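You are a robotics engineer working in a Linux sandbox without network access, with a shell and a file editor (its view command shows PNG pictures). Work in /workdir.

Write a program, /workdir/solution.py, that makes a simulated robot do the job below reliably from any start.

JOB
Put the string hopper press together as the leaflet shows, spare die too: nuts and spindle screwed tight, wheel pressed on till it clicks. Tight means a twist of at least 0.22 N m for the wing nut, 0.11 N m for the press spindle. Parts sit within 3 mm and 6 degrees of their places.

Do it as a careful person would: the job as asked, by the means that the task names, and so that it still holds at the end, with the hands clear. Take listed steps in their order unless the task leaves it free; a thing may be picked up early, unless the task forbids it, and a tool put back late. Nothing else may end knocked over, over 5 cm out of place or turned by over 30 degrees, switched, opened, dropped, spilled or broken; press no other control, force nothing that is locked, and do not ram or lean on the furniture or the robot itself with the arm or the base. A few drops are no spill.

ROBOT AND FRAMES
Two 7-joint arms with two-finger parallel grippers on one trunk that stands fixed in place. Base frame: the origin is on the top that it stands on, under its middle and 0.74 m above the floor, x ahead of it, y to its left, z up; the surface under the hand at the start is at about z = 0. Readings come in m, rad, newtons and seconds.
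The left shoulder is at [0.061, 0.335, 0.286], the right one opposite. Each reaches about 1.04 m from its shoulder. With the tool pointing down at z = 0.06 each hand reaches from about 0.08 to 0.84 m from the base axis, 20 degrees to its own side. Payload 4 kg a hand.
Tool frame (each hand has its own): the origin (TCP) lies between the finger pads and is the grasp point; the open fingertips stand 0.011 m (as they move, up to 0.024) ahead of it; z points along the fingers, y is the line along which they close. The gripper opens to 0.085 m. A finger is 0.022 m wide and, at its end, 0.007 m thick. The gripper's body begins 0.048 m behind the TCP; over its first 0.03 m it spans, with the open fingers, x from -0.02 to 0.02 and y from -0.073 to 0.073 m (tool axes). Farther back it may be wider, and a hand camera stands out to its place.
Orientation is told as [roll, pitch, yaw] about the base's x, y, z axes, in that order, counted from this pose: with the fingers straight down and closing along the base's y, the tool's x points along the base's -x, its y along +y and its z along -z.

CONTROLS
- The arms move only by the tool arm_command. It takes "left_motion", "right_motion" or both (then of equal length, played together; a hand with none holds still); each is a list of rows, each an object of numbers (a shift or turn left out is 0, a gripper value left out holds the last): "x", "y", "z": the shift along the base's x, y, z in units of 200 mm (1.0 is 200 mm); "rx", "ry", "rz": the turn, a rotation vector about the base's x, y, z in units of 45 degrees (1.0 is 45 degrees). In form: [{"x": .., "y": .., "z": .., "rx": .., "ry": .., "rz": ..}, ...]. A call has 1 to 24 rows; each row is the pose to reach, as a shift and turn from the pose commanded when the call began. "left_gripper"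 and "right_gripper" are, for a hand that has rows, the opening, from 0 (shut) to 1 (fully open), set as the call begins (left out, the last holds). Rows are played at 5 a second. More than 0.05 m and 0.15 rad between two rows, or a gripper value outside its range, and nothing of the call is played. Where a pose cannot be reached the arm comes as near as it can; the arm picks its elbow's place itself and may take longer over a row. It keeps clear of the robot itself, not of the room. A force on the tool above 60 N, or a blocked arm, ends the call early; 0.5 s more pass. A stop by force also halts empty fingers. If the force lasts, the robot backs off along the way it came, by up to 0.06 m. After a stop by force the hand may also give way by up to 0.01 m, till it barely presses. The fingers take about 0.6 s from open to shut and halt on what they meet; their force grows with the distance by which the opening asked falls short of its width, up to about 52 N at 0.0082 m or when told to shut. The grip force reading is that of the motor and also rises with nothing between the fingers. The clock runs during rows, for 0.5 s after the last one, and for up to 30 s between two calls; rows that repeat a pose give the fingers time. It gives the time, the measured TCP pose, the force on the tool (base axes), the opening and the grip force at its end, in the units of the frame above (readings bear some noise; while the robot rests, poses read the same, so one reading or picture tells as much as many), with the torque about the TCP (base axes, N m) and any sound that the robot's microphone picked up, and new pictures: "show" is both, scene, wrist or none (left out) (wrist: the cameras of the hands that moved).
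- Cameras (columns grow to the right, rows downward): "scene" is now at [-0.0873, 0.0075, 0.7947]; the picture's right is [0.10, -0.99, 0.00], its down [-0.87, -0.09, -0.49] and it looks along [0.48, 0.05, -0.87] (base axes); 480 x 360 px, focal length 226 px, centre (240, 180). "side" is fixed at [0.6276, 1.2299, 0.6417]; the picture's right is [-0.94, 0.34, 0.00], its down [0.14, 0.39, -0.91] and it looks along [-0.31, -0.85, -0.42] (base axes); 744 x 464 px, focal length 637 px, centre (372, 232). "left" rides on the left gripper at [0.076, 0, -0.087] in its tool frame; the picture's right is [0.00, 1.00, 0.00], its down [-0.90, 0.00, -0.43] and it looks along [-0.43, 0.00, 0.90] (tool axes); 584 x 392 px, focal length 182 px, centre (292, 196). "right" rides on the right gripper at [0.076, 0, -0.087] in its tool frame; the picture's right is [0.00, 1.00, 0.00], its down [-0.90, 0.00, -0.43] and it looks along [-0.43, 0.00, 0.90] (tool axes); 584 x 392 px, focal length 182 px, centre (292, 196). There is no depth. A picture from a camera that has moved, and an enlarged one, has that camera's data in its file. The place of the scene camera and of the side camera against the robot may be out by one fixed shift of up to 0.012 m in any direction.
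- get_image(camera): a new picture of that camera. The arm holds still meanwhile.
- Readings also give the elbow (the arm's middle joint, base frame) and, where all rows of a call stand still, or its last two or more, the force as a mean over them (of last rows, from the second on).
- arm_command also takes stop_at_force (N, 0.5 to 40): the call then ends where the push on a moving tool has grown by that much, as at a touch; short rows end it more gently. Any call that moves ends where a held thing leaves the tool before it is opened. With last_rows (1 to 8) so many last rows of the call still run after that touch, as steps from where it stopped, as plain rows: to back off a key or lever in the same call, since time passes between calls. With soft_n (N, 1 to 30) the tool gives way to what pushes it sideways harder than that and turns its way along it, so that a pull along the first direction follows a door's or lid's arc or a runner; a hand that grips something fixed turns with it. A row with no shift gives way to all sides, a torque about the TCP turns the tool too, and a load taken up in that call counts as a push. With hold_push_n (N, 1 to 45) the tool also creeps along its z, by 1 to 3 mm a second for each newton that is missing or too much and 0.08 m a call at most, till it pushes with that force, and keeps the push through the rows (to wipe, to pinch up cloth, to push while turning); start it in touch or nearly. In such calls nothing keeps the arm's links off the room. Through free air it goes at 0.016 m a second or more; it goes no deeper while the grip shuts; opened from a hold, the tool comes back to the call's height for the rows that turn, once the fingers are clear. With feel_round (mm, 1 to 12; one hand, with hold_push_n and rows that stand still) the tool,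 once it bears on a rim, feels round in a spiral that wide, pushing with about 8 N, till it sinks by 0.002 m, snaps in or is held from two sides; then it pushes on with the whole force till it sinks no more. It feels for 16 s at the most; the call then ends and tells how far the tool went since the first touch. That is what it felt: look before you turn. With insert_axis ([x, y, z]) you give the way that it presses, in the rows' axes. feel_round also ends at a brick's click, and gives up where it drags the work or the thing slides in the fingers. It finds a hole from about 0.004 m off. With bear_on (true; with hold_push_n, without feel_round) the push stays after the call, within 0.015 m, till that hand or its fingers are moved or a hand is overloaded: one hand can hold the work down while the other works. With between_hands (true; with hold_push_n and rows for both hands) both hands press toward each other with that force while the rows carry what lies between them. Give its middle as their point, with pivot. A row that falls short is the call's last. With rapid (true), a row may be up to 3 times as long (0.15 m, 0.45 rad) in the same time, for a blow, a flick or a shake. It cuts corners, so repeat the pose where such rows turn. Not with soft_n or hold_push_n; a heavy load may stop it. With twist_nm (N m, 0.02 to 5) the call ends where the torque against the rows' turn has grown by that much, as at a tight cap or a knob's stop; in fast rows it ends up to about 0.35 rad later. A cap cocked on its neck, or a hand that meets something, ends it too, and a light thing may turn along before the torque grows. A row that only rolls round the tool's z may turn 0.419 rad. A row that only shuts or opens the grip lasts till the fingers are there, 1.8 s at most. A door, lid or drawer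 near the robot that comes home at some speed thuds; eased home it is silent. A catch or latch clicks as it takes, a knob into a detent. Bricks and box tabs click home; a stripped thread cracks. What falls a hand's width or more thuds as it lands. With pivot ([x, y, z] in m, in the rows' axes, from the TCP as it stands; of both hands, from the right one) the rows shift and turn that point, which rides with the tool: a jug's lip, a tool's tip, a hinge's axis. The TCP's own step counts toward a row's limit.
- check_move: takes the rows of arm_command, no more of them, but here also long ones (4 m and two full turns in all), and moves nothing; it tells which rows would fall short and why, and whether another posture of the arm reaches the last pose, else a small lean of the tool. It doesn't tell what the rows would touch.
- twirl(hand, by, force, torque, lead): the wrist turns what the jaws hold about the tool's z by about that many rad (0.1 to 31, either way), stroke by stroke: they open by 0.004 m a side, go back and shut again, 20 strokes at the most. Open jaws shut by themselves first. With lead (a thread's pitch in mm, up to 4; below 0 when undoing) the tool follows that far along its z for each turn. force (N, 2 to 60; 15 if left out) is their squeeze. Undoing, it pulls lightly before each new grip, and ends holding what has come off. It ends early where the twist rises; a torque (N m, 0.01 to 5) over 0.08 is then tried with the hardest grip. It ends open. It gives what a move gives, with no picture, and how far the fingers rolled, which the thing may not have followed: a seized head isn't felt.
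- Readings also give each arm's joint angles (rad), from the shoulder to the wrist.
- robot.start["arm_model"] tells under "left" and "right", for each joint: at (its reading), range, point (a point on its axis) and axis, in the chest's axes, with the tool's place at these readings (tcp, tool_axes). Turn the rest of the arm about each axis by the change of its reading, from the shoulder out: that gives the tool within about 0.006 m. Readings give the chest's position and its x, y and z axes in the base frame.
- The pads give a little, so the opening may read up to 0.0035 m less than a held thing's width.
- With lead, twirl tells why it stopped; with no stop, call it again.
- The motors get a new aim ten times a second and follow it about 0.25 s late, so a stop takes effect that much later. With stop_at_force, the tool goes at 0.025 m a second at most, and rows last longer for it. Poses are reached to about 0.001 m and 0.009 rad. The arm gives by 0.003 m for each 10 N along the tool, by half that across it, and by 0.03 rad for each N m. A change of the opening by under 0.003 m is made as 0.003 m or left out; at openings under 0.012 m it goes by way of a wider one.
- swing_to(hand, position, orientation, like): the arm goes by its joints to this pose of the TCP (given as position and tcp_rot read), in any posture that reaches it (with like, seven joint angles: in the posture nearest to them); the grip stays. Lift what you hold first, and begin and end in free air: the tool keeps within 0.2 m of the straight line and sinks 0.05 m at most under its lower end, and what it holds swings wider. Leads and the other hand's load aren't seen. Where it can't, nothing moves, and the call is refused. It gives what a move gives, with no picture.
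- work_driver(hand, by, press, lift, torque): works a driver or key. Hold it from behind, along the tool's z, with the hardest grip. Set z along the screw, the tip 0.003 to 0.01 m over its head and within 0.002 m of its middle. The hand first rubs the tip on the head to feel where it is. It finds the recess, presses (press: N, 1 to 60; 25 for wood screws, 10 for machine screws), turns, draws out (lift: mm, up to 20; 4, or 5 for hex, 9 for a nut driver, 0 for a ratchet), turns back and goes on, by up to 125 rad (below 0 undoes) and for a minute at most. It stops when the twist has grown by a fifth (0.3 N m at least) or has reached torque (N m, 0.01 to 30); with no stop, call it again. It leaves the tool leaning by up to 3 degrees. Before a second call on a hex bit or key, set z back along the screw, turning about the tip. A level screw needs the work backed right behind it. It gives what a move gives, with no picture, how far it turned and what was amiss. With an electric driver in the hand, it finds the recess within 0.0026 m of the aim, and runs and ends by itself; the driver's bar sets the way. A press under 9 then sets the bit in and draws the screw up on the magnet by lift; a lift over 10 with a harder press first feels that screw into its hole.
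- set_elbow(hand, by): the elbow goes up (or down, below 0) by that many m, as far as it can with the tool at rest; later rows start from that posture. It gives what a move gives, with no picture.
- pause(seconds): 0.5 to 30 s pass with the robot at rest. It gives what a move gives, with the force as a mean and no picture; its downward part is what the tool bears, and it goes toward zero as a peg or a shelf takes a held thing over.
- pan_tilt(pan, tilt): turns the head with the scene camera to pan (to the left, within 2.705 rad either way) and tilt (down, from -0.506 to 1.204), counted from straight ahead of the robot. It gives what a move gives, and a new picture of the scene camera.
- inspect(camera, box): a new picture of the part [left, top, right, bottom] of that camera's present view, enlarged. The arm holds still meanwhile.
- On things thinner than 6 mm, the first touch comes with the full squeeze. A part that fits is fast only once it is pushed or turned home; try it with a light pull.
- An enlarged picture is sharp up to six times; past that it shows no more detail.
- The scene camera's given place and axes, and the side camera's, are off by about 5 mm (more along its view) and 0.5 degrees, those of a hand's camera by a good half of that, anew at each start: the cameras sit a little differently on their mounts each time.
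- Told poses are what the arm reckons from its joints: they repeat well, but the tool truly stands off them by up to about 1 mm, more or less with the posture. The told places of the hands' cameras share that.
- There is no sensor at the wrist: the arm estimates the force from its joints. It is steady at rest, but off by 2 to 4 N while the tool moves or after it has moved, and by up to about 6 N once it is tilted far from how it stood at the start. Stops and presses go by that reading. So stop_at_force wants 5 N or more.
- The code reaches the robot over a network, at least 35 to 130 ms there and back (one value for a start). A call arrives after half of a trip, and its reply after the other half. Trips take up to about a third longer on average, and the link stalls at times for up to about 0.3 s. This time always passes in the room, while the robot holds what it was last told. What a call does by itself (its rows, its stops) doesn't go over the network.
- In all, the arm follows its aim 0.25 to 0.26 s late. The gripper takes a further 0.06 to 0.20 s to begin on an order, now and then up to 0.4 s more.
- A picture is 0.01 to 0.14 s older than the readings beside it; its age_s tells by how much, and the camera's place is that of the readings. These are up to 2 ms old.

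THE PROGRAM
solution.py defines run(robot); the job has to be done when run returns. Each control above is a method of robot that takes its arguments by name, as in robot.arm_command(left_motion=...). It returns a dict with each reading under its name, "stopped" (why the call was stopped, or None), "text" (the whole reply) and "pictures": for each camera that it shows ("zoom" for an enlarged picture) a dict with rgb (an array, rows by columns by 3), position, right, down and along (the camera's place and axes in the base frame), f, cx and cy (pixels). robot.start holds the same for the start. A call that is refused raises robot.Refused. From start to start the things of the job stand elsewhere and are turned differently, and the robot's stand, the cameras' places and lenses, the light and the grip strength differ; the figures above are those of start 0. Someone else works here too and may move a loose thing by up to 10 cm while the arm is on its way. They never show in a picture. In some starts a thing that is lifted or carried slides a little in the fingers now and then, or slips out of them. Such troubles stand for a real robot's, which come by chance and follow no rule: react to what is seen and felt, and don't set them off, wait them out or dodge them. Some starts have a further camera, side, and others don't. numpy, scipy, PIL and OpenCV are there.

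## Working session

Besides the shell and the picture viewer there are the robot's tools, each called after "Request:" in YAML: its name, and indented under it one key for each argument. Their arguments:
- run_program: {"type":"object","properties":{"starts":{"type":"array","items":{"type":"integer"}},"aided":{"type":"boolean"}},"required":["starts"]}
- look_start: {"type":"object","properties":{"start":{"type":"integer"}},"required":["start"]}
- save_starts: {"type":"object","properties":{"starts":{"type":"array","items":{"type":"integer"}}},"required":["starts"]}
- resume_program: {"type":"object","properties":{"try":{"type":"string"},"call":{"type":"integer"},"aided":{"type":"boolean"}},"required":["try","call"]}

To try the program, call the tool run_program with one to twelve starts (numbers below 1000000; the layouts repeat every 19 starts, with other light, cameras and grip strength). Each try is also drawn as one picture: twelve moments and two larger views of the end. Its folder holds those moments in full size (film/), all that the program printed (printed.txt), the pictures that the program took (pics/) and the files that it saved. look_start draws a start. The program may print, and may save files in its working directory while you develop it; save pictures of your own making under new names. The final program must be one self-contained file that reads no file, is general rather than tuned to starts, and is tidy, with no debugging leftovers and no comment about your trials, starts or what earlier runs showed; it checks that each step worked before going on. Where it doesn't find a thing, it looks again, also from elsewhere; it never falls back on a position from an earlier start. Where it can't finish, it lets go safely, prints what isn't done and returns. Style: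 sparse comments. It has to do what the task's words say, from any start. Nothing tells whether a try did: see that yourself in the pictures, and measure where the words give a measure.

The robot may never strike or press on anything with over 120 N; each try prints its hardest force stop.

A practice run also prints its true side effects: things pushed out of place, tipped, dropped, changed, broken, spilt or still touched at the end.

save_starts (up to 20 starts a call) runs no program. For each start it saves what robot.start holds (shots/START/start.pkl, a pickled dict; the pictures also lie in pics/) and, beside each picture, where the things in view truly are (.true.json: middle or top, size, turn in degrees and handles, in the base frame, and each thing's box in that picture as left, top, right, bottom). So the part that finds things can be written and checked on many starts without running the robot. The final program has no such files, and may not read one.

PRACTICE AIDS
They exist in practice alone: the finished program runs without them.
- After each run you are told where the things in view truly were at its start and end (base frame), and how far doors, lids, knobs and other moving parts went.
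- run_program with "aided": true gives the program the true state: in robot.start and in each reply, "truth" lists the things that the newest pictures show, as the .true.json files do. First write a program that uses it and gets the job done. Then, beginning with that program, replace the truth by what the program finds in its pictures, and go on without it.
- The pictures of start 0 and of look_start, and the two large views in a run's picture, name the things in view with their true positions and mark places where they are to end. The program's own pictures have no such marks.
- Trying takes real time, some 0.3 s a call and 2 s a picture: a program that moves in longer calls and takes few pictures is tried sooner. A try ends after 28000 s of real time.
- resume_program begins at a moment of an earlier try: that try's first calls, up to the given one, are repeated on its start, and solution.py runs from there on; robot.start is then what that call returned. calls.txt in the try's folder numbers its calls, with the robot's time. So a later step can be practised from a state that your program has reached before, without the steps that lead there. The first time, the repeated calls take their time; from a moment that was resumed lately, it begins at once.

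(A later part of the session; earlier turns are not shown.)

```bash
cd /workdir; cat dev/src/60_cell.py dev/src/70_handling.py dev/src/80_job.py
```

```text
# ---------------------------------------------------------------- the cell

def gaze(eye, yaw, lean=15 * DEG):
    """The tool pose that has the camera at eye, looking about straight down."""
    R = turn(yaw * Z) @ turn(lean * Y) @ DOWN
    return frame(np.array(eye) - R @ CAMERA_AT, R)


class Cell:
    """The robot and what it knows of the things round it."""

    def __init__(self, robot):
        self.robot, self.readings = robot, robot.start
        self.arms = [Arm(self, hand) for hand in HANDS]
        self.busy = set(self.arms)
        self.scenery = [Thing(UNEXPLORED, np.eye(4))]
        self.mat = self.socket = self.stand = None
        self.loose, self.fitted = [], []

    def call(self, control, **arguments):
        reply = getattr(self.robot, control)(**arguments)
        if "left_position" in reply:
            self.readings = reply
        return reply

    def obstacles(self, but=None):
        return [t for t in (*self.scenery, self.stand, *self.fitted, *self.loose) if t is not None and t is not but]

    def reach(self, arm, poses):
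        """Swing the arm to the handiest of the tool poses; whether there was one."""
        poses = poses[gap_to(self.obstacles(), carry_balls(poses, hand_balls(arm.opening))) > 0.02]
        best = best_stroke(arm, poses[:, None], np.zeros(len(poses)), arm.joints)
        if best:
            self.swing(arm, best[2], best[1][0])
        return bool(best)

    def swing(self, arm, posture, pose):
        if arm.other in self.busy:
            self.park(arm.other)
        self.busy.add(arm)
        arm.swing(posture, pose)

    def park(self, arm):
        poses = np.array([frame((0.3, 0.62 * arm.side, 0.42), turn(a * Z) @ DOWN) for a in np.arange(12) * np.pi / 6])
        best = best_stroke(arm, poses[:, None], np.zeros(len(poses)), arm.joints)
        if not best:
            raise Setback(f"no place to park the {arm.name} arm")
        arm.swing(best[2], best[1][0])
        self.busy.discard(arm)

    def overview(self, arm, x, y):
        """A picture from above of the strip of table across y, or None."""
        if not self.reach(arm, np.array([gaze((x, y, 0.47), yaw * DEG) for yaw in (90, -90)])):
            return None
        return arm.look(np.array([(x + dx, y + dy, 0) for dx in (-0.28, 0.28) for dy in (-0.17, 0.17)]), 0)

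    def survey(self, x=0.33, y=0.0):
        left, right = self.arms
        stops = [(right, -0.43), (right, -0.25), (right, -0.07), (left, 0.47), (left, 0.29), (left, 0.11)]
        views = [self.overview(arm, x, y + across) for arm, across in stops]
        return [v for v in views if v]

    def turning_views(self, arm):
        """Pictures of the stand from above with the hand turned three ways."""
        over = self.stand.pose[:3, 3] + 0.25 * Z
        poses = np.array([frame(over, turn(a * Z) @ DOWN) for a in np.arange(24) * np.pi / 12])
        _, cost, q = arm.rate(poses[:, None], arm.joints)
        cost = np.where(np.abs(q[..., 6]) > 1.5, cost, np.inf)
        i, j = np.unravel_index(cost.argmin(), cost.shape)
        self.swing(arm, arm.links.follow(q[i, j][None], poses[i])[0][0], poses[i])
        way = np.sign(arm.joints[6]) * arm.links.signs[6]
        views = [arm.look(self.stand.points, 0.015)]
        for rise in (0.07, -0.07):
            arm.check(arm.command(rows_for(np.zeros(3), 2 * way * Z, 6)))
            arm.check(arm.step(rise * Z))
            views.append(arm.look(self.stand.points, 0.015))
        return views

    def on_bench(self, points):
        return (np.abs(carry(inverse(self.mat.pose), points)[:, :2]) < [0.36, 0.72]).all(1)

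    def before_leaflet(self, points):
        return points[carry(inverse(self.mat.pose), points)[:, 0] < 0.18]

    def take_stock(self, shift=0.0):
        """Find the mat, the stand and the parts, and calibrate the hands' cameras."""
        views = self.survey(0.33 + shift, shift)
        self.mat = find_plate(MAT, "blue", views, MAT_TOP)
        self.stand = find_plate(STAND, "red", views, 0.028, self.before_leaflet)
        for arm in self.arms[::1 if self.arms[0] in self.busy else -1]:
            self.stand = calibrate(arm, self.stand, self.turning_views(arm))
        self.mat = fit(self.mat, views, spread((3, 3, 0), (0, 0, 0.3)), [self.stand]).thing
        self.socket = Thing(SOCKET, self.mat.pose @ frame(np.array(SOCKET_AT) * MM))
        self.scenery = [self.mat, self.socket, *(Thing(s, self.mat.pose) for s in (FIXTURES, LEAFLET, WALL))]
        self.update(views, self.on_bench)

    def missing(self):
        have = [t.shape for t in (*self.loose, *self.fitted, *(a.held for a in self.arms if a.held))]
        return [shape for shape, count in KIT.items() for _ in range(count - have.count(shape))]

    def update(self, views, within, any_way=False):
        """Bring the loose parts in a region up to date with the views."""
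        for part in [p for p in self.loose if within(p.middle[None])[0]]:
            seen = refine(part, views, self.obstacles(part))
            if seen.count > 30 and seen.score > SURE:
                part.pose = seen.thing.pose
            elif seen.count > 30:
                self.loose.remove(part)
        known = [t for t in self.obstacles() if t.shape is not WALL]
        for found in find_parts(self.missing(), views, known, within, any_way):
            if found.thing.shape in self.missing():
                self.loose.append(found.thing)

    def review(self, spot, radius=0.14, any_way=False):
        """Look again, from two sides, at what lies round the spot."""
        ring = np.array([spot * [1, 1, 0] + radius * heading(a) for a in np.arange(8) * np.pi / 4])
        arm, views = self.arms[int(spot[1] < 0)], []
        arm.jaws(FULL_OPENING)
        for side in (-0.05, 0.05):
            eye = (np.clip(spot[0], 0.2, 0.5), spot[1] + side, 0.4)
            if self.reach(arm, np.array([gaze(eye, yaw * DEG) for yaw in range(0, 360, 30)])):
                views.append(arm.look(ring))
        if views:
            self.update(views, lambda p: self.on_bench(p) & (norm((p - spot)[:, :2]) < radius), any_way)

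    def search(self, attempt):
        """Survey the whole bench again, from other places than before."""
        for arm in self.arms:
            arm.jaws(FULL_OPENING)
        shift = 0.06 * heading(2.4 * attempt)
        self.update(self.survey(0.3 + shift[0], self.mat.pose[1, 3] + shift[1]), self.on_bench, any_way=True)

    def move_stand(self, pose):
        change = pose @ inverse(self.stand.pose)
        for thing in (self.stand, *self.fitted):
            thing.pose = change @ thing.pose


# ---------------------------------------------------------------- handling

def nearest(poses, T):
    """The pose that is turned least from T."""
    return poses[np.einsum("nij,ij->n", poses[:, :3, :3], T[:3, :3]).argmax()]


def sight_loose(arm, part):
    view = arm.look(part.points, 0.012)
    seen = refine(part, [view], arm.cell.obstacles(part)) if view else Fit(part)
    if seen.score < 0.35 or norm(seen.thing.middle - part.middle) > 0.012:
        raise Astray(part, "is not where it was seen")
    part.pose = seen.thing.pose


def sight_held(arm, views):
    """Measure how the part lies between the fingers."""
    part, T = arm.held, arm.tool
    about_pads = T[:3, :3], part.middle - carry(T, 0.014 * Z)
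    seen = fit(part, views, spread((2, 0.7, 2), (1, 3, 1), *about_pads), reach=6 * MM)
    if seen.score < SURE:
        wide = fit(part, views, spread((5, 1, 5), (4, 10, 4), *about_pads), reach=0.018, rounds=4)
        seen = wide if wide.score > seen.score + 0.03 else seen
    if seen.score < 0.3:
        raise Astray(part, "is not in the hand")
    part.pose = seen.thing.pose
    arm.grip = inverse(arm.tool) @ part.pose


def sight_stand(arm, views, shift):
    """Fit the stand, and with it all that is on it, to the views; whether they bore it out."""
    cell = arm.cell
    others = cell.obstacles(cell.stand) + ([arm.held] if arm.held else [])
    level = Thing(STAND, shifted(cell.stand.pose, (MAT_TOP - cell.stand.pose[2, 3]) * Z))
    seen = fit(level, [v for v in views if v], spread((shift, shift, 0.6), (0, 0, shift / 3)), others, reach=(2 + 1.5 * shift) * MM)
    good = seen.score > 0.3 and seen.count > 150
    if good:
        cell.move_stand(seen.thing.pose)
    return good


def take(part, plan):
    arm, goal, grip = plan.arm, plan.pick, plan.grip
    arm.jaws(plan.opening)
    arm.cell.swing(arm, plan.posture, backed(goal, STANDOFF))
    for back in (0.02, 0):
        sight_loose(arm, part)
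        goal = nearest(part.pose @ part.shape.alike(720) @ grip.pose, goal)
        arm.check(arm.move(backed(goal, back), stop_at_force=9))
    arm.settle(goal)
    arm.jaws(0)
    if not max(grip.width - 0.005, 0.002) < arm.opening < grip.width + 0.0035:
        arm.jaws(plan.opening)
        raise Astray(part, "was not caught by the fingers")
    arm.cell.loose.remove(part)
    arm.held, arm.rested, arm.grip = part, part.pose[:3, :3], inverse(arm.tool) @ goal @ inverse(grip.shut)
    arm.check(arm.step(LIFT * Z))
    sight_held(arm, [arm.look(part.points)])


def go_over(arm, place):
    """Swing the held part to high above its place; the seat that it is to take, and the height to let it go at."""
    cell, part = arm.cell, arm.held
    strokes, costs = place_strokes(part.shape, inverse(arm.grip), arm.opening, place, cell.obstacles())
    best = best_stroke(arm, strokes, costs, arm.joints, place.sweep)
    if not best:
        raise Setback(f"the {part.shape.name} cannot be set in place from this grip")
    _, stroke, posture = best
    first, end = stroke[0], stroke[1] @ arm.grip
    for back in (0.09, 0.05) if place.on_stand else ():
        lookout = shifted(stroke[0], back * unit(stroke[0, :3, :3] @ CAMERA_AXES[:, 1] * [1, 1, 0]) + 0.015 * Z)
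        clear = gap_to(cell.obstacles(), carry_balls(lookout, arm.balls)) > 0.015
        if clear and (other := arm.posture(np.r_[[lookout], stroke], sweep=place.sweep)) is not None:
            first, posture = lookout, other
            break
    cell.swing(arm, posture, first)
    if place.on_stand and not sight_stand(arm, [arm.look(cell.stand.points)], 2):
        raise Astray(cell.stand, "is not where it was seen")
    seat = nearest(place.seats(part.shape, 720), end)
    return seat, max(end[2, 3] - seat[2, 3], 0)


def bring(arm, place):
    """Hold the part just over its place; the tool pose at which it is to be let go."""
    cell, part = arm.cell, arm.held
    seat, early = go_over(arm, place)

    def aim(height):
        return shifted(nearest(place.seats(part.shape, 720), seat), height * Z) @ inverse(arm.grip)

    arm.check(arm.move(aim(place.top)))
    if place.top > place.rise + HOVER + 2 * MM:
        arm.check(arm.move(aim(place.rise + HOVER), stop_at_force=9))
    for _ in range(3):
        view = arm.look(np.r_[part.points, part.points - (HOVER + 0.01) * Z])
        sight_held(arm, [view])
        if place.on_stand:
            sight_stand(arm, [arm.look(cell.stand.points), view], 0.8)
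        if place.host.shape not in (MAT, STAND):
            seen = fit(place.host, [view], spread((0.8, 0.8, 0.3), 0), cell.obstacles(place.host) + [part], reach=3 * MM)
            if seen.score > 0.35 and seen.count > 60:
                place.host.pose = seen.thing.pose
        before = part.points
        arm.settle(aim(place.rise + HOVER))
        if norm(part.points - before).max() < 3 * MM:
            break
    return aim(early)


def lower(arm, end):
    """Push the part down to where it is let go, feeling round for the hole if it catches on a rim."""
    for _ in range(3):
        arm.step((end[2, 3] - arm.tool[2, 3] - 1 * MM) * Z, stop_at_force=10)
        if arm.tool[2, 3] < end[2, 3] + 2.5 * MM:
            return
        arm.command([{}], hold_push_n=10, feel_round=4, insert_axis=[0, 0, -1])
    raise Setback(f"the {arm.held.shape.name} does not go down into its place")


def let_go(arm, width):
    arm.held = None
    arm.jaws(release_opening(width + 0.002))
    arm.check(arm.move(backed(arm.tool, STANDOFF), stop_at_force=12))


def put(arm, place):
    """Set the held part in its place; it is loose until it has been checked."""
    part, width = arm.held, arm.opening
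    end = bring(arm, place)
    seat = nearest(place.seats(part.shape, 720), part.pose)
    try:
        lower(arm, end)
    except Astray:
        pass  # What slips out this low may well have dropped into its place.
    part.pose = seat
    arm.cell.loose.append(part)
    let_go(arm, width)


def free_places(cell, part, attitudes=(np.eye(3),)):
    """Places where the part could be set down for a change of grip, the best first."""
    grid = np.array([(x, y, 0) for x in np.arange(-0.13, 0.131, 0.02) for y in np.arange(-0.4, 0.401, 0.02)])
    grid = grid[(np.abs(grid[:, :2]) < MAT.box[1, :2] - part.shape.radius).all(1)]
    spots = carry(cell.mat.pose, grid)
    room = np.min([t.distance(spots + 0.012 * Z) for t in cell.obstacles(part) if t is not cell.mat], 0) - part.shape.radius
    merit = np.minimum(room, 0.08) - 0.1 * norm(spots - part.middle) - 0.15 * np.abs(grid[:, 0])
    merit[(room < 0.012) | (norm(spots - part.middle) < 0.03)] = -np.inf
    offsets = []
    while len(offsets) < 4 and np.isfinite(merit.max()):
        offsets.append(frame(grid[merit.argmax()]))
        merit[norm(grid - grid[merit.argmax()]) < 0.07] = -np.inf
    return [Place(cell.mat, offset, attitudes=attitudes) for offset in offsets]


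def rests(cell, part):
    """Where the part may wait for a new grip: upright if it can be, else lying with more room round it."""
    upright = [Place(cell.socket, frame(0.5 * MM * Z), 0.021, 0.004)] if part.shape is SPINDLE else free_places(cell, part)
    sides = tuple(turn(a * DEG * (X if part.shape is NUT else Y)) for a in (90, -90))
    return upright + free_places(cell, part, sides if part.shape in ROLLERS else (part.pose[:3, :3],))


def set_down(arm):
    """Put what the arm holds back on the mat, much as it lay before."""
    cell, part = arm.cell, arm.held
    for place in free_places(cell, part, (arm.rested,)):
        strokes, costs = place_strokes(part.shape, inverse(arm.grip), arm.opening, place, cell.obstacles())
        if best := best_stroke(arm, strokes, costs, arm.joints):
            cell.swing(arm, best[2], best[1][0])
            arm.move(shifted(best[1][1], -2 * MM * Z), stop_at_force=7)
            cell.loose.append(part)
            return let_go(arm, arm.opening)
    raise Setback(f"there is no room to put the {part.shape.name} down")


def check_seated(arm, part):
    """Count the part as fitted if it is seen where it should be."""
    cell, view = arm.cell, arm.look(part.points, 0.012)
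    seen = fit(part, [view], spread((1.5, 1.5, 1.2), (2, 2, 0)), cell.obstacles(part))
    if seen.score < 0.3 or norm(seen.thing.middle - part.middle) > 2.8 * MM or angle_between(seen.thing.axis, Z) > 4 * DEG:
        part.pose = refine(part, [view], cell.obstacles(part), 4, 10).thing.pose
        raise Astray(part, "does not sit in its place")
    cell.loose.remove(part)
    cell.fitted.append(part)


# ----------------------------------------------------------------- the job

class Missing(Setback):
    def __init__(self, shape):
        super().__init__(f"the {shape.name} was not found")


@dataclass
class Step:
    shape: Shape
    host: Shape
    at: tuple
    rise: float
    slack: float = 0.0


STEPS = [
    Step(STAR_DIE, STAND, (*SPARE_AT, PLATE_TOP), 6, 4),
    Step(DISH, STAND, (0, POST_Y, PLATE_TOP), 6, 4),
    *(Step(SHORT_SPACER, STAND, (x, POST_Y, PLATE_TOP), 164, 16) for x in (-POST_X, POST_X)),
    Step(BRACKET, STAND, (0, POST_Y, 58), 124),
    Step(NOODLE_DIE, BRACKET, (0, 0, 0), 12, 4),
    Step(BARREL, NOODLE_DIE, (0, 0, 3.7), 14),
    Step(PISTON, BARREL, (0, 0, 26), 36, 4),
    *(Step(LONG_SPACER, STAND, (x, POST_Y, 70), 112) for x in (-POST_X, POST_X)),
    Step(BRIDGE, STAND, (0, POST_Y, 150), 32),
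    *(Step(NUT, STAND, (x, POST_Y, 166), 16) for x in (-POST_X, POST_X)),
    Step(SPINDLE, BRIDGE, (0, 0, -10), 26),
    Step(WHEEL, SPINDLE, (0, 0, 52), 12)]


def fetch(cell, shape, place):
    """Take a part of that shape with a grip that suits the place; the arm that holds it."""
    for _ in range(4):
        parts = [p for p in cell.loose if p.shape is shape]
        if not parts:
            raise Missing(shape)
        plans = [(plan, p) for p in parts for plan in [plan_move(cell.arms, p, place, cell.obstacles(p))] if plan]
        if plans:
            plan, part = min(plans, key=lambda p: p[0].cost)
            take(part, plan)
            return plan.arm
        shift_grip(cell, parts)
    raise Setback(f"no grip suits the {shape.name}")


def shift_grip(cell, parts):
    for part in parts:
        for rest in rests(cell, part):
            if plan := plan_move(cell.arms, part, rest, cell.obstacles(part)):
                take(part, plan)
                return put(plan.arm, rest)
    raise Astray(parts[0], "cannot be taken where it lies")


def do_step(cell, step):
    host = next(t for t in (cell.stand, *cell.fitted) if t.shape is step.host)
    place = Place(host, frame(np.array(step.at) * MM), step.rise * MM, step.slack * MM)
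    if step.shape is NUT: raise RuntimeError("so far")
    arm = next((a for a in cell.arms if a.held), None) or fetch(cell, step.shape, place)
    part = arm.held
    put(arm, place)
    check_seated(arm, part)


def back_off(arm):
    """Get the hand out into free air, upwards if it holds something."""
    if arm.held:
        over_stand = norm((arm.held.middle - arm.cell.stand.middle)[:2]) < 0.15
        arm.step(np.clip((OVER_POSTS if over_stand else LIFT) - arm.held.points[:, 2].min(), 0, 1) * Z, stop_at_force=15)
    elif clearance(arm.cell.obstacles(), arm.tool, FULL_OPENING) < 0.008:
        arm.move(backed(arm.tool, 0.04), stop_at_force=12)


def recover(cell, trouble, attempt):
    """Bring the hands and what is known of the bench to a state from which the step can be tried again."""
    thing = getattr(trouble, "thing", None)
    for arm in list(cell.busy):
        back_off(arm)
        if arm.held and (thing is arm.held or (thing is None and attempt % 2)):
            thing = arm.held
            set_down(arm)
    if isinstance(trouble, Missing):
        cell.search(attempt)
    elif thing is cell.stand:
        raise RuntimeError("stand moved")
    elif thing is not None:
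        cell.review(thing.middle, 0.16, any_way=True)


def assemble(cell, todo):
    while todo:
        trouble = None
        for attempt in range(10):
            try:
                if trouble:
                    recover(cell, trouble, attempt)
                do_step(cell, todo[0])
                break
            except Setback as setback:
                trouble = setback
        else:
            raise trouble
        todo.pop(0)


def run(robot):
    cell, todo = Cell(robot), list(STEPS)
    cell.take_stock()
    assemble(cell, todo)
```

```bash
cd /workdir; cat dev/trace.py dev/build.sh dev/resume.sh dev/lg.sh dev/show.py dev/st.py dev/plans.py dev/off.py; cat /tmp/e1.py
```

```text
# ---- dev harness
import pickle, time, traceback, base64, zlib, os, inspect as _inspect
np.set_printoptions(precision=1, suppress=True, linewidth=200)
_LOG = open("log.txt", "w")
_N = dict(calls=0, pics=0, cell=None, depth=0)
def log(*a):
    c = _N["cell"]
    print(f"[{_N['calls']} t={c.readings['time_s'] if c else 0:.0f}]", *a, file=_LOG, flush=True)
_call = Cell.call
def _traced_call(self, control, **k):
    _N["cell"] = self
    try:
        r = _call(self, control, **k)
    except Exception as e:
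        _N["calls"] += 1; log("REFUSED", control, e); raise
    _N["calls"] += 1
    if control not in ("inspect",):
        h = k.get("hand") or ("left" if "left_motion" in k else "right")
        rows = k.get(h + "_motion")
        last = np.array([rows[-1].get(n, 0) for n in ("x", "y", "z", "rx", "ry", "rz")]) * [200, 200, 200, 45, 45, 45] if rows else ""
        opts = {a: (round(b, 3) if isinstance(b, float) else b) for a, b in k.items() if not a.endswith("motion") and a not in ("hand", "position", "like", "orientation")}
        txt = [l for l in r["text"].split("\n") if not any(l.startswith(p) for p in ("left_", "right_", "time_s", "chest", "head"))]
        log("   ", control[:5], h[0], last, opts or "", "->", np.array(r[h + "_position"]) * 1e3, "F", np.array(r[h + "_force"]), "T", np.array(r[h + "_ft_torque"]) * 100,
            "o", round(r[h + "_opening"] * 1e3, 1), "ff", r[h + "_finger_force"], "j7", r[h + "_joint angles"][6], "STOP " + r["stopped"][:140] if r["stopped"] else "", " | ".join(l for l in txt if not l.startswith("stopped"))[:400] if (r["stopped"] or control == "twirl" or "feel_round" in k or "hear" in r["text"] or "sound" in r["text"].lower()) else "")
    return r
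Cell.call = _traced_call
def dumpview(v):
    return dict(rgb=v.rgb, f=v.f, cx=v.centre[0] + .5, cy=v.centre[1] + .5, position=v.told[:3, 3], right=v.told[:3, 0], down=v.told[:3, 1],
                along=v.told[:3, 2], hand=v.arm.name, tool=v.tool_, opening=v.opening_, q=v.q_, error=v.arm.camera_error)
_vinit = View.__init__
def _vi(self, picture, arm):
    _vinit(self, picture, arm); self.tool_, self.opening_, self.q_ = arm.tool, arm.opening, [a.joints for a in arm.cell.arms]
    self.n_ = _N["calls"]
    z = dumpview(self); z["rgb"] = cv2.imencode(".jpg", self.rgb[..., ::-1], [1, 96])[1]
    os.makedirs("v", exist_ok=True); pickle.dump(z, open(f"v/{self.n_}.pkl", "wb"))
View.__init__ = _vi
def _plain(t): return (t.shape.name, t.pose)
def _fitlog(f):
    def g(thing, views, *a, **k):
        _N["depth"] += 1
        try: r = f(thing, views, *a, **k)
        finally: _N["depth"] -= 1
        if _N["depth"] == 0:
            who = _inspect.stack()[1].function
            axes = views[0].tool_[:3, :3] if who == "sight_held" else np.eye(3)
            log(who, thing.shape.name, [v.n_ for v in views], f"score {r.score:.2f} n {r.count}", "d", (r.thing.middle - thing.middle) @ axes * 1e3, "r", rotvec(r.thing.pose[:3, :3] @ thing.pose[:3, :3].T) @ axes / DEG, "at", r.thing.middle * 1e3, "tilt %.1f" % (angle_between(r.thing.axis, Z) / DEG))
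            c = _N["cell"]
            os.makedirs("f", exist_ok=True)
            pickle.dump(dict(views=[v.n_ for v in views], before=_plain(thing), after=_plain(r.thing), others=[_plain(t) for t in c.obstacles(thing) + [a.held for a in c.arms if a.held and a.held is not thing]]), open(f"f/{_N['calls']}_{thing.shape.name.split()[-1]}.pkl", "wb"))
        return r
    return g
def _quiet(f):
    def g(*a, **k):
        _N["depth"] += 1; t0 = time.process_time()
        try: r = f(*a, **k)
        finally: _N["depth"] -= 1
        if f.__name__ == "find_parts": log("find_parts", [s.name for s in a[0]] if len(a[0]) < 6 else len(a[0]), [v.n_ for v in a[1]], "cpu %.0f" % (time.process_time() - t0), *(f"\n  found      {x.thing.shape.name} {x.score:.2f} {x.thing.middle * 1e3} tilt {angle_between(x.thing.axis, Z) / DEG:.0f}" for x in r))
        if f.__name__ == "plan_move": log("plan", a[1].shape.name, a[2].host.shape.name, "cpu %.1f" % (time.process_time() - t0), r and (r.arm.name, "%.2f" % r.cost, "grip z", r.grip.pose[:3, 2].round(2).tolist(), "at", str(r.grip.pose[:3, 3] * 1e3), "open", r.opening))
        return r
    return g
fit, refine = _fitlog(fit), _fitlog(refine)
find_parts, find_plate, calibrate, plan_move = map(_quiet, (find_parts, find_plate, calibrate, plan_move))
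SHAPES = {s.name: s for s in globals().values() if isinstance(s, Shape)}
def save_state(cell, todo):
    st = dict(todo=todo, start=_N["start"], calls=_N["calls"], stand=_plain(cell.stand), scenery=list(map(_plain, cell.scenery)), loose=list(map(_plain, cell.loose)),
              fitted=list(map(_plain, cell.fitted)), busy=[a.name for a in cell.busy], arms=[(a.camera_error, a.held and _plain(a.held), a.grip) for a in cell.arms], readings={k: v for k, v in cell.readings.items() if k not in ("pictures", "truth")})
    os.makedirs("s", exist_ok=True); pickle.dump(st, open(f"s/{_N['calls']}.pkl", "wb"))
def load_state(robot, st):
    now = robot.start
    class R:
        start = st["start"]
        def __getattr__(s, n): return getattr(robot, n)
    cell = Cell(R()); cell.readings = now if "left_position" in now else st["readings"]
    T = lambda p: Thing(SHAPES[p[0]], p[1])
    cell.stand, cell.scenery, cell.loose, cell.fitted = T(st["stand"]), *(list(map(T, st[k])) for k in ("scenery", "loose", "fitted"))
    cell.mat, cell.socket = cell.scenery[:2]
    cell.busy = {a for a in cell.arms if a.name in st["busy"]}
    for a, (e, h, g) in zip(cell.arms, st["arms"]): a.camera_error, a.held, a.grip = e, h and T(h), g
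    _N.update(calls=st["calls"], start=st["start"], cell=cell)
    return cell
_do_step = do_step
def do_step(cell, step):
    i = next(i for i, s in enumerate(STEPS) if s is step)
    log("==== STEP", i, step.shape.name); save_state(cell, i)
    return _do_step(cell, step)
_sinit = Setback.__init__
def _si(self, *a):
    log("!!!! SETBACK", *a); _sinit(self, *a)
Setback.__init__ = _si
RESUME = None
EXPERIMENT = None
_run = run
def run(robot):
    try:
        if RESUME:
            st = pickle.loads(zlib.decompress(base64.b64decode(RESUME)))
            cell = load_state(robot, st)
            return EXPERIMENT(cell) if EXPERIMENT else assemble(cell, STEPS[st["todo"]:])
        s = robot.start
        _N["start"] = {**{k: v for k, v in s.items() if k not in ("pictures", "truth")}, "pictures": {h: {k: v for k, v in s["pictures"][h].items() if k != "rgb"} for h in HANDS}}
        _run(robot)
    except Exception:
        log(traceback.format_exc()); print(traceback.format_exc().splitlines()[-1])
    finally:
        log("END")
#!/bin/bash
# usage: build.sh [extra files...]
cd /workdir; cat dev/src/*.py "$@" > solution.py; python3 -m py_compile solution.py
#!/bin/bash
# usage: resume.sh runs/X call [extra]
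cd /workdir; python3 -c "
import base64,zlib
print('RESUME =',base64.b64encode(zlib.compress(open('$1/s/$2.pkl','rb').read())))" > /tmp/resume.py; shift; shift
dev/build.sh dev/trace.py /tmp/resume.py "$@"
#!/bin/bash
# usage: lg.sh run [from-call [to-call]] : the log without tracebacks
awk -v a=${2:-0} -v b=${3:-99999} '/^\[/{n=substr($1,2)+0} n>=a && n<=b' $1/log.txt | grep -v "^  File\|^    [a-zA-Z ~^]" | cut -c1-${W:-220}
# usage: show.py run cols item...   item = fit name (e.g. 45_die[:k]) or view number
exec(open('/workdir/dev/off.py').read())
SHAPES={s.name:s for s in list(globals().values()) if isinstance(s,Shape)}
def loadview(run,n):
    z=pickle.load(open(f'{run}/v/{n}.pkl','rb')); z['rgb']=cv2.imdecode(z['rgb'],1)[...,::-1]; a=fake(); a[z['hand']].camera_error=z['error']; return mkview(z,a)
TH=lambda p:Thing(SHAPES[p[0]],p[1])
if __name__=='__main__':
    run,cols=sys.argv[1],int(sys.argv[2]); ims=[]
    for it in sys.argv[3:]:
        if it.isdigit(): ims.append(loadview(run,it).rgb); continue
        it,_,k=it.partition(':'); d=pickle.load(open(f'{run}/f/{it}.pkl','rb'))
        for n in (d['views'] if not k else [d['views'][int(k)]]):
            v=loadview(run,n); o=list(map(TH,d['others']))
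            v2=draw(v,[TH(d['after'])],o); ims.append(v2)
    sheet(ims,cols,'/workdir/pics/a.png')
exec(open('/workdir/dev/show.py').read().split("if __name__")[0])
def state(run,n):
    st=pickle.load(open(f'{run}/s/{n}.pkl','rb'))
    class R: start=st['start']
    cell=Cell(R()); cell.readings=st['readings']
    cell.stand,cell.scenery,cell.loose,cell.fitted=TH(st['stand']),*(list(map(TH,st[k])) for k in ('scenery','loose','fitted'))
    cell.mat,cell.socket=cell.scenery[:2]; cell.busy={a for a in cell.arms if a.name in st['busy']}
    for a,(e,h,g) in zip(cell.arms,st['arms']): a.camera_error,a.held,a.grip=e,h and TH(h),g
    return cell,st['todo']
exec(open('/workdir/dev/off.py').read()); exec(open('/workdir/dev/aid.py').read())
def truth_of(n):
    out={}
    for f in glob.glob(f'/workdir/shots/{n}/**/*.true.json',recursive=True):
        d=json.load(open(f)); d=d if isinstance(d,list) else next(v for v in d.values() if isinstance(v,list))
        for t in d: out[(t['name'],tuple(t['centre']))]=t
    return [t for t in out.values() if t['name'] in TRUE]
def make_cell(n,flip=1):
    class R: start=pickle.load(open(f'/workdir/shots/{n}/start.pkl','rb'))
    cell=Cell(R()); truth=truth_of(n)
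    cell.mat=Thing(MAT,true_mat(truth)); cell.stand=stand_truth(truth); cell.socket=Thing(SOCKET,cell.mat.pose@frame(np.array(SOCKET_AT)*MM))
    cell.scenery=[cell.mat,cell.socket,*(Thing(s,cell.mat.pose) for s in (FIXTURES,LEAFLET,WALL))]
    cell.loose=[true_thing(t,flip) for t in truth if t['name']!='press stand']
    for p in cell.loose: p.pose[2,3]-=headroom(p,cell.scenery)
    return cell
import os
SKIP=[s for s in KIT if s not in (NUT,SPINDLE,WHEEL)] if os.environ.get('LATE') else []
if __name__=='__main__':
  for n in map(int,sys.argv[1:]):
    cell=make_cell(n%19,1 if n<19 else -1); out=[]
    for step in STEPS:
        host=next((t for t in (cell.stand,*cell.fitted) if t.shape is step.host),None)
        place=Place(host,frame(np.array(step.at)*MM),step.rise*MM,step.slack*MM,step.shape in (NUT,SPINDLE,WHEEL),1.65*(step.shape is NUT))
        parts=[p for p in cell.loose if p.shape is step.shape]; tag=''
        if step.shape in SKIP: cell.loose=[p for p in cell.loose if p is not parts[0]] if parts else cell.loose; cell.fitted.append(Thing(step.shape,place.pose)); continue
        if not parts: out.append('unseen '+step.shape.name); cell.fitted.append(Thing(step.shape,place.pose)); continue
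        plans=[(pl,p) for p in parts for pl in [plan_move(cell.arms,p,place,cell.obstacles(p))] if pl]
        part=parts[0]
        if not plans:
            for part in parts:
                pl=next(((r,pl) for r in rests(cell,part) for pl in [plan_move(cell.arms,part,r,cell.obstacles(part))] if pl),None)
                if pl: break
            if pl:
                part.pose=pl[0].seats(part.shape,1)[0]; tag='%.1f+'%pl[1].cost
                plans=[(pl,part) for pl in [plan_move(cell.arms,part,place,cell.obstacles(part))] if pl]
        if plans: pl,part=min(plans,key=lambda p:p[0].cost); out.append(tag+'%.1f'%pl.cost+pl.arm.name[0])
        else: out.append(f'[{tag}FAIL {part.shape.name} {part.middle.round(2)} {part.axis.round(1)}]')
        cell.loose.remove(part); part.pose=place.pose; cell.fitted.append(part)
    print(n,' '.join(out),flush=True)
import pickle,time,glob,sys,json
for f in sorted(glob.glob('/workdir/dev/src/*.py')): exec(compile(open(f).read(),f,'exec'))
np.set_printoptions(precision=3,suppress=True,linewidth=170)
sys.path.insert(0,'/workdir/dev')
from meas import sheet,rect,loadpic
class FakeArm:
    def __init__(s,name): s.name=name; s.camera_error=np.eye(4)
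    def robot_in_sight(s):
        hand=hand_balls(s.opening); out=[carry_balls(s.tool,hand[(hand[:,0]<0.03)&(hand[:,2]>-0.1)]),BODY]
        if s.q is not None and np.ndim(s.q)==2:
            k=s.name=='left'; T,l=LINKS[k].balls(np.array(s.q)[int(k)][None]); out+=[l[0],carry_balls(T[0],COARSE_HAND)]
        return np.concatenate(out)
START0=pickle.load(open('/workdir/shots/0/start.pkl','rb')); LINKS=[Linkage(START0,h) for h in HANDS]
def mkview(z,arms):
    a=arms[z['hand']]; a.tool=z['tool']; a.opening=z['opening']; a.q=z.get('q'); return View(z,a)
def fake(): return {h:FakeArm(h) for h in HANDS}
def draw(v,things,others=(),sc=1,col=(0,255,0),crop=None):
    im=cv2.resize(v.rgb,None,fx=sc,fy=sc,interpolation=cv2.INTER_CUBIC)
    for t in things:
        for p in v.outline(t,[o for o in others if o is not t])[1]:
            x,y=np.round((p+.5)*sc-.5).astype(int); im[y,x]=col
            if sc>1: im[y:y+2,x:x+2]=col
    return im
def stand_truth(truth):
    t=[t for t in truth if t['name']=='press stand'][0]
    return Thing(STAND,frame([*t['centre'][:2],0.01],turn(t['yaw']*DEG*Z)))
def EXPERIMENT(cell):
    step = STEPS[11]
    place = Place(cell.stand, frame(np.array(step.at) * MM), step.rise * MM, 0, True, 1.65)
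    arm = fetch(cell, NUT, place)
    end = bring(arm, place)
    save_state(cell, 11)
    log("end", end[:3, 3] * 1e3, arm.tool[:3, 2])
    arm.move(end, stop_at_force=6)
    save_state(cell, 11)
    log("nut bottom over stand", (arm.held.pose[2, 3] - cell.stand.pose[2, 3]) * 1e3)
```

```bash
cd /workdir; for s in 2 3 4 5 6 7; do echo "== $s"; grep -a "SETBACK\|==== STEP\|heard\|STOP" runs/015_start$s/log.txt | cut -c1-200 | grep -av "STEP" | head -30; done
```

```text
== 2
== 3
[40 t=82] !!!! SETBACK the star die is not where it was seen
[106 t=183] !!!! SETBACK the press stand is not where it was seen
== 4
[88 t=161]     arm_c l [ 0.  0. 60.  0.  0.  0.]  -> [220.3 175.2 107. ] F [-0.1  1.2 -1.8] T [  2. -20.  12.] o 0.0 ff 31.2 j7 -2.67 STOP stopped in row 3 (left hand): the held thing left the tool; t
[88 t=161] !!!! SETBACK the short spacer slipped out of the fingers
[152 t=257] !!!! SETBACK no clear way for the right arm
[153 t=260] !!!! SETBACK no clear way for the right arm
[187 t=315] !!!! SETBACK the noodle die cannot be set in place from this grip
[190 t=321]     arm_c l [ -0.5   0.5 -62.5  -0.1  -0.    0.1] {'stop_at_force': 7} -> [352.9 426.4  39.4] F [-2.9 -0.3  1.9] T [  0. -45.  -1.] o 56.7 ff 38.9 j7 -2.51 STOP stopped in row 3 (left hand
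[208 t=343] !!!! SETBACK the noodle die cannot be set in place from this grip
[209 t=344] !!!! SETBACK the noodle die cannot be set in place from this grip
[228 t=368] !!!! SETBACK the noodle die cannot be set in place from this grip
[229 t=370] !!!! SETBACK the noodle die cannot be set in place from this grip
[232 t=375]     arm_c l [  0.   -0.3 -61.9  -0.1   0.1   0.1] {'stop_at_force': 7} -> [353.3 426.3  39.9] F [-1.9 -0.5  1.7] T [  6. -34.   1.] o 56.7 ff 38.2 j7 -2.529 STOP stopped in row 3 (left han
[249 t=395] !!!! SETBACK the noodle die cannot be set in place from this grip
[250 t=396] !!!! SETBACK the noodle die cannot be set in place from this grip
[253 t=401]     arm_c l [ -0.2   0.3 -62.1  -0.3   0.2   0. ] {'stop_at_force': 7} -> [353.7 426.4  40. ] F [-2.8 -1.4  1.8] T [ 26. -45.  -7.] o 56.7 ff 38.9 j7 -2.51 STOP stopped in row 3 (left hand
[263 t=413] !!!! SETBACK the noodle die is not where it was seen
[317 t=484] !!!! SETBACK no clear way for the left arm
== 5
[120 t=200] !!!! SETBACK the press stand is not where it was seen
== 6
[68 t=122] !!!! SETBACK no clear way for the left arm
[88 t=155]     arm_c l [ 0.  0. 60.  0.  0.  0.]  -> [412.3 504.1  95.4] F [ 2.8 -0.3  0.2] T [-17.  12. -45.] o 0.0 ff 33.0 j7 -2.154 STOP stopped in row 3 (left hand): the held thing left the tool; 
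[88 t=155] !!!! SETBACK the catch dish slipped out of the fingers
[198 t=324] !!!! SETBACK the noodle die cannot be set in place from this grip
[202 t=333]     arm_c l [  0.3   0.2 -62.3   0.1   0.2   0.1] {'stop_at_force': 7} -> [432.7 448.7  40. ] F [ 1.1 -1.7  2.6] T [22. 20.  4.] o 58.9 ff 40.6 j7 -1.679 STOP stopped in row 3 (left hand):
[214 t=350] !!!! SETBACK the noodle die is not where it was seen
[301 t=474]     swing l   -> [393.2 140.4 300.5] F [ 1.7 -1.9 -1.9] T [38. 40. 37.] o 0.0 ff 32.8 j7 -2.032 STOP stopped (left hand): the held thing left the tool; the commanded pose is now the measur
[301 t=474] !!!! SETBACK the long spacer slipped out of the fingers
== 7
[104 t=174] !!!! SETBACK the press stand is not where it was seen
```

```bash
cd /workdir; for s in 3 5 7; do echo "== $s"; grep -a "sight_stand" runs/015_start$s/log.txt | cut -c1-170 | tail -4; done; for s in 2 4 6; do echo "== $s"; grep -a "sight_stand" runs/015_start$s/log.txt | cut -c1-170 | awk '{print $1,$8,$9,$10,$11,$12}' | tr '\n' ';'; done
```

```text
== 3
[63 t=118] sight_stand press stand [63, 62] score 0.54 n 1465 d [0.4 0.7 0.6] r [ 0.   0.  -0.1] at [395.6  34.2 104.6] tilt 0.0
[83 t=146] sight_stand press stand [83] score 0.58 n 953 d [-1.2 -1.4 -1. ] r [0.  0.  0.1] at [394.4  32.8 103. ] tilt 0.0
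[87 t=155] sight_stand press stand [87, 86] score 0.40 n 981 d [-1.2 -0.9 -1.2] r [0.  0.  0.3] at [393.3  31.9 102.8] tilt 0.0
[106 t=183] sight_stand press stand [106] score 0.63 n 100 d [ 2.3  1.  -0.2] r [ 0.   0.  -0.2] at [395.6  32.9 103.8] tilt 0.0
== 5
[74 t=134] sight_stand press stand [74, 73] score 0.38 n 943 d [-1.2 -0.  -0.5] r [0.  0.  0.3] at [321.8  28.1 103.5] tilt 0.0
[95 t=162] sight_stand press stand [95] score 0.62 n 905 d [-0.2 -0.3 -0. ] r [ 0.   0.  -0.4] at [321.6  27.8 104. ] tilt 0.0
[99 t=164] sight_stand press stand [99, 98] score 0.67 n 606 d [-0.1  0.8 -0.7] r [ 0.   0.  -0.1] at [321.5  28.6 103.3] tilt 0.0
[120 t=200] sight_stand press stand [120] score 0.81 n 76 d [ 0.1 -2.1  0.3] r [0.  0.  0.2] at [321.6  26.4 104.3] tilt 0.0
== 7
[59 t=107] sight_stand press stand [59, 58] score 0.60 n 1589 d [ 0.   0.5 -1. ] r [0.  0.  0.1] at [371.3  45.1 103. ] tilt 0.0
[78 t=136] sight_stand press stand [78] score 0.65 n 824 d [-0.5 -0.5 -1. ] r [0.  0.  0.1] at [370.8  44.6 103. ] tilt 0.0
[82 t=145] sight_stand press stand [82, 81] score 0.38 n 1222 d [ 0.7 -0.8 -0.7] r [ 0.   0.  -0.3] at [371.5  43.8 103.3] tilt 0.0
[104 t=174] sight_stand press stand [104] score 0.70 n 139 d [-1.7  2.  -0.8] r [0. 0. 0.] at [369.8  45.8 103.2] tilt 0.0
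== 2
[50 0.65 n 821 d [;[54 score 0.55 n 911 d;[75 0.53 n 935 d [;[79 score 0.42 n 1058 d;[98 0.57 n 314 d [-0.3;[102 score 0.46 n 117 d;[118 0.59 n 671 d [-0.3;[122 score 0.62 n 382 d;[143 0.64 n 437 d [-0.1;[147 score 0.63 n 633 d;[167 0.67 n 471 d [-0.;[171 score 0.61 n 548 d;[190 0.63 n 495 d [;[194 score 0.72 n 457 d;[212 0.67 n 433 d [;[216 score 0.62 n 575 d;[233 0.63 n 204 d [-0.9;[237 score 0.51 n 58 d;[255 0.56 n 524 d [;[259 score 0.74 n 260 d;[279 0.71 n 315 d [0.2;[283 score 0.69 n 437 d;== 4
[47 0.59 n 992 d [-0.5;[51 score 0.57 n 1515 d;[70 0.59 n 928 d [-0.;[74 score 0.46 n 1108 d;[107 0.61 n 695 d [-1.;[111 score 0.69 n 617 d;[114 score 0.70 n 628 d;[142 0.58 n 394 d [0.7;[146 score 0.67 n 407 d;[166 0.65 n 430 d [-0.1;[170 score 0.75 n 570 d;[281 0.67 n 492 d [;[285 score 0.70 n 616 d;[303 0.68 n 461 d [;[307 score 0.74 n 511 d;[311 score 0.74 n 490 d;[333 0.69 n 441 d [;[337 score 0.66 n 688 d;[356 0.62 n 556 d [-1.;[360 score 0.62 n 735 d;[378 0.70 n 281 d [0.2;[382 score 0.73 n 112 d;[403 0.67 n 272 d [-0.8;[407 score 0.72 n 613 d;== 6
[48 0.63 n 777 d [-0.1;[52 score 0.55 n 1579 d;[108 0.50 n 941 d [;[112 score 0.37 n 1064 d;[131 0.61 n 245 d [-0.2;[135 score 0.32 n 121 d;[152 0.59 n 711 d [0.;[156 score 0.66 n 353 d;[177 0.60 n 552 d [;[181 score 0.64 n 650 d;[231 0.67 n 512 d [;[235 score 0.60 n 922 d;[253 0.64 n 522 d [-0.4;[257 score 0.61 n 815 d;[277 0.66 n 498 d [-0.4;[281 score 0.60 n 744 d;[319 0.65 n 302 d [-0.7;[323 score 0.48 n 175 d;[326 score 0.54 n 136 d;[345 0.61 n 350 d [;[349 score 0.59 n 649 d;[369 0.73 n 207 d [;[373 score 0.68 n 580 d;
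```

```bash
cd /workdir; W=200 dev/lg.sh runs/015_start4 146 192
```

```text
[146 t=243] sight_stand press stand [146, 145] score 0.67 n 407 d [-0.2 -0.2  0.8] r [0.  0.  0.2] at [389.8  48.1 104.8] tilt 0.0
[147 t=244]     arm_c r [-0.9  0.1 -0.1 -0.1  0.4  0.1]  -> [361.8 133.3 238.9] F [ 0.   0.8 -1.3] T [  9. -14.  12.] o 20.3 ff 38.7 j7 0.63  
[148 t=252]     arm_c r [  -0.   -0. -177.    0.    0.    0.] {'stop_at_force': 10} -> [362.2 132.5  62.5] F [3.4 1.3 2.5] T [13.  7. -5.] o 20.3 ff 39.1 j7 0.283  
[149 t=253]     arm_c r [0 0 0 0 0 0] {'right_gripper': 0.368} -> [361.7 133.5  61.8] F [ 0.5  1.5 -0.5] T [ -5. -21. -10.] o 31.5 ff 0.0 j7 0.29  
[150 t=256]     arm_c r [-56.3   0.2  20.7   0.    0.    0. ] {'stop_at_force': 12} -> [305.1 133.2  82.8] F [ 1.8  1.5 -1.3] T [  1. -34.  -9.] o 31.5 ff 0.0 j7 0.295  
[151 t=256] check_seated short spacer [151] score 0.75 n 291 d [ 0.6 -0.   0.4] r [ 0.1 -0.5  0. ] at [382.1 133.1  49.1] tilt 0.5
[151 t=256] ==== STEP 4 barrel bracket
[151 t=256] plan barrel bracket press stand cpu 0.2 ('right', '1.37', 'grip z', [0.0, 0.0, -1.0], 'at', '[ 0.   0.  13.9]', 'open', 0.085)
[152 t=257]     arm_c r [0 0 0 0 0 0] {'right_gripper': 1.0} -> [305.5 133.1  82.6] F [ 1.8  1.6 -1.2] T [  1. -33. -11.] o 84.7 ff 0.1 j7 0.295  
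[152 t=257] !!!! SETBACK no clear way for the right arm
[152 t=257] ==== STEP 4 barrel bracket
[152 t=257] plan barrel bracket press stand cpu 0.2 ('right', '1.37', 'grip z', [0.0, 0.0, -1.0], 'at', '[ 0.   0.  13.9]', 'open', 0.085)
[153 t=260]     arm_c r [0 0 0 0 0 0] {'right_gripper': 1.0} -> [305.5 133.1  82.6] F [ 1.8  1.5 -1.3] T [  1. -34. -10.] o 84.7 ff 0.1 j7 0.295  
[153 t=260] !!!! SETBACK no clear way for the right arm
[153 t=260] ==== STEP 4 barrel bracket
[153 t=260] plan barrel bracket press stand cpu 0.2 ('right', '1.37', 'grip z', [0.0, 0.0, -1.0], 'at', '[ 0.   0.  13.9]', 'open', 0.085)
[154 t=262]     arm_c r [0 0 0 0 0 0] {'right_gripper': 1.0} -> [305.5 133.1  82.6] F [ 1.8  1.6 -1.3] T [  0. -34. -11.] o 84.7 ff 0.1 j7 0.295  
[155 t=265]     swing r   -> [436.1 101.6 283.9] F [ 0.3  2.1 -0.3] T [-10. -11.  -6.] o 84.7 ff 0.0 j7 0.677  
[156 t=270]     swing r   -> [ 476.2 -224.4   95.7] F [-0.5  2.3 -1.4] T [-31.  -1.   0.] o 84.7 ff 0.0 j7 0.113  
[157 t=270] sight_loose barrel bracket [157] score 0.68 n 931 d [-0.3 -0.8  0.3] r [-0.   0.   0.3] at [ 475.7 -225.1   28. ] tilt 0.0
[158 t=273]     arm_c r [ -0.5  -0.7 -39.9   0.2   0.    0.3] {'stop_at_force': 9} -> [ 475.4 -224.3   55.3] F [ 0.3 -0.4  1.1] T [ 9. 14.  9.] o 84.7 ff 0.0 j7 0.065  
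[159 t=273] sight_loose barrel bracket [159] score 0.66 n 942 d [-0.4  0.  -0.2] r [-0. -0. -0.] at [ 475.3 -225.1   27.8] tilt 0.0
[160 t=274]     arm_c r [ -0.1  -0.8 -19.6  -0.2  -0.1   0.2] {'stop_at_force': 9} -> [ 475.2 -225.6   35.9] F [ 0.  -0.1  0.5] T [ 8. -4. 15.] o 84.7 ff 0.1 j7 0.042  
[161 t=275]     arm_c r [ 0.1  0.5 -0.2 -0.2 -0.1 -0.3]  -> [ 476.  -225.3   35.8] F [0.5 0.9 1. ] T [ 0. 15. -1.] o 84.7 ff 0.0 j7 0.028  
[162 t=277]     arm_c r [0 0 0 0 0 0] {'right_gripper': 0.0} -> [ 475.8 -225.1   35.9] F [0.6 0.9 1.4] T [11. 23.  9.] o 71.1 ff 38.6 j7 0.03  
[163 t=278]     arm_c r [ 0.  0. 60.  0.  0.  0.]  -> [ 475.5 -225.6   96.4] F [ 0.6  0.  -4.5] T [ -5.  -2. -16.] o 71.1 ff 38.5 j7 0.11  
[164 t=278] sight_held barrel bracket [164] score 0.57 n 876 d [-0.6 -0.7  0.3] r [ 1.2 -1.  -0.2] at [ 475.9 -225.6   88. ] tilt 1.6
[165 t=281]     swing r   -> [433.4 109.7 244.2] F [ 1.  -0.1 -2.7] T [-10.  11.   2.] o 71.1 ff 38.1 j7 -0.534  
[166 t=281] sight_stand press stand [166] score 0.65 n 430 d [-0.1 -0.8 -0.4] r [ 0.   0.  -0.3] at [389.7  47.3 103.6] tilt 0.0
[167 t=283]     arm_c r [-72.8 -54.4 -14.8   0.1   0.   -0.2]  -> [361.1  54.1 230.3] F [ 1.3  1.4 -2. ] T [-16.  27.  -3.] o 71.1 ff 38.6 j7 -0.644  
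[168 t=284]     arm_c r [ -0.5   1.2 -12.3  -0.    0.1  -0.3] {'stop_at_force': 9} -> [359.7  55.8 216.7] F [ 0.5  0.2 -2.5] T [-3. -1. 17.] o 71.1 ff 38.6 j7 -0.663  
[169 t=284] sight_held barrel bracket [169] score 0.53 n 873 d [ 0.1 -0.1 -1. ] r [-0.4  0.2 -0.1] at [359.9  55.6 209.3] tilt 0.5
[170 t=284] sight_stand press stand [170, 169] score 0.75 n 570 d [-0.6 -0.1  0.3] r [ 0.   0.  -0.1] at [389.1  47.3 104.3] tilt 0.0
[171 t=285]     arm_c r [ 0.2 -0.4  1.  -0.2 -0.4  0. ]  -> [359.9  56.1 218.4] F [ 1.5  0.  -3.1] T [ 3. 18. 28.] o 71.1 ff 38.8 j7 -0.663  
[172 t=286]     arm_c r [ 0.  -0.7 -0.7 -0.2 -0.4  0. ]  -> [359.9  54.8 217.3] F [ 1.  -0.5 -3.1] T [20. 12. 18.] o 71.1 ff 38.0 j7 -0.672  
[173 t=292]     arm_c r [  -0.    -0.  -135.5    0.     0.     0. ] {'stop_at_force': 10} -> [360.   54.6  82.1] F [ 0.4 -0.4 -2.5] T [ 6. 10. 19.] o 71.1 ff 38.6 j7 -0.787  
[174 t=293]     arm_c r [0 0 0 0 0 0] {'right_gripper': 0.966} -> [360.2  54.5  82.4] F [ 0.4 -0.1 -0.6] T [ 0. 22. 12.] o 82.3 ff 0.0 j7 -0.787  
[175 t=296]     arm_c r [ 1.1  0.5 60.   0.   0.   0. ] {'stop_at_force': 12} -> [361.4  55.4 142.7] F [ 0.8  0.5 -1.7] T [10.  2. 10.] o 82.3 ff 0.0 j7 -0.733  
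[176 t=296] check_seated barrel bracket [176] score 0.58 n 856 d [ 0.1 -0.6  0.4] r [ 0.1 -0.3  0. ] at [360.2  54.6  74.6] tilt 0.3
[176 t=296] ==== STEP 5 noodle die
[176 t=296] plan noodle die barrel bracket cpu 0.3 ('left', '2.96', 'grip z', [-0.26, 0.0, -0.97], 'at', '[ 4.   0.  29.8]', 'open', 0.077)
[177 t=298]     arm_c l [0 0 0 0 0 0] {'left_gripper': 0.906} -> [300.2 620.2 419.9] F [-2.4 -1.1  0. ] T [  5. -38.  -9.] o 77.7 ff 0.0 j7 -2.512  
[178 t=301]     swing r   -> [ 515.7 -330.1  290.5] F [-1.   1.5 -1.5] T [-23.  -8.  -9.] o 82.3 ff 0.1 j7 -0.635  
[179 t=305]     swing r   -> [ 299.6 -620.   420. ] F [ 1.8  1.2 -0.8] T [ 0. 23. -1.] o 82.3 ff 0.0 j7 -0.565  
[180 t=308]     swing l   -> [251.1 442.   98.1] F [-1.2 -0.9  0.3] T [19. -7. -5.] o 77.7 ff 0.1 j7 -2.562  
[181 t=308] sight_loose noodle die [181] score 0.72 n 683 d [-0.2 -0.1 -0.4] r [-0. -0. -0.] at [233.8 433.1  18.5] tilt 0.0
[182 t=311]     arm_c l [ -9.4  -4.4 -39.3   0.   -0.    0.2] {'stop_at_force': 9} -> [241.1 438.3  58.5] F [-2.2 -0.9  1.4] T [  9. -34.   6.] o 77.7 ff 0.0 j7 -2.436  
[183 t=311] sight_loose noodle die [183] score 0.63 n 678 d [-0.2  0.1  0.1] r [-0. -0. -0.] at [233.6 433.2  18.6] tilt 0.0
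[184 t=312]     arm_c l [ -4.1  -3.2 -19.    0.1  -0.1  -0.3] {'stop_at_force': 9} -> [237.5 435.1  39.4] F [-2.1 -1.3 -0.1] T [  2. -20. -13.] o 77.7 ff 0.0 j7 -2.372  
[185 t=314]     arm_c l [0 0 0 0 0 0] {'left_gripper': 0.0} -> [237.5 435.1  39.5] F [-1.5 -0.5  3.2] T [  1. -28.  -1.] o 56.7 ff 38.5 j7 -2.363  
[186 t=315]     arm_c l [ 0.  0. 60.  0.  0.  0.]  -> [236.8 435.  100. ] F [-1.8 -0.1 -0.2] T [-10. -38.  -7.] o 56.7 ff 38.8 j7 -2.552  
[187 t=315] sight_held noodle die [187] score 0.68 n 649 d [-0.7  0.3  0.2] r [-0.2 -0.2 -0. ] at [233.3 433.7  78.7] tilt 0.3
[187 t=315] !!!! SETBACK the noodle die cannot be set in place from this grip
[188 t=316]     arm_c l [0. 0. 0. 0. 0. 0.] {'stop_at_force': 15} -> [236.8 435.2  99.6] F [-2.  -0.2  0.3] T [ -3. -42. -11.] o 56.7 ff 38.7 j7 -2.55  
[189 t=318]     swing l   -> [354.3 425.8 100.6] F [-3.5 -0.3  0.6] T [ -4. -44. -12.] o 56.7 ff 38.8 j7 -2.604  
[190 t=321]     arm_c l [ -0.5   0.5 -62.5  -0.1  -0.    0.1] {'stop_at_force': 7} -> [352.9 426.4  39.4] F [-2.9 -0.3  1.9] T [  0. -45.  -1.] o 56.7 ff 38.9 j7 -2.51 STOP stopped in row 3 (left hand
[191 t=323]     arm_c l [0 0 0 0 0 0] {'left_gripper': 0.796} -> [352.9 426.4  39.4] F [-3.2 -0.3  1.7] T [  0. -48.   0.] o 67.5 ff 0.1 j7 -2.51  
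[192 t=326]     arm_c l [15.   4.1 58.   0.   0.   0. ] {'stop_at_force': 12} -> [367.9 430.5  97.4] F [-1.6 -0.7  2. ] T [  9. -33. -19.] o 67.5 ff 0.1 j7 -2.597  
```

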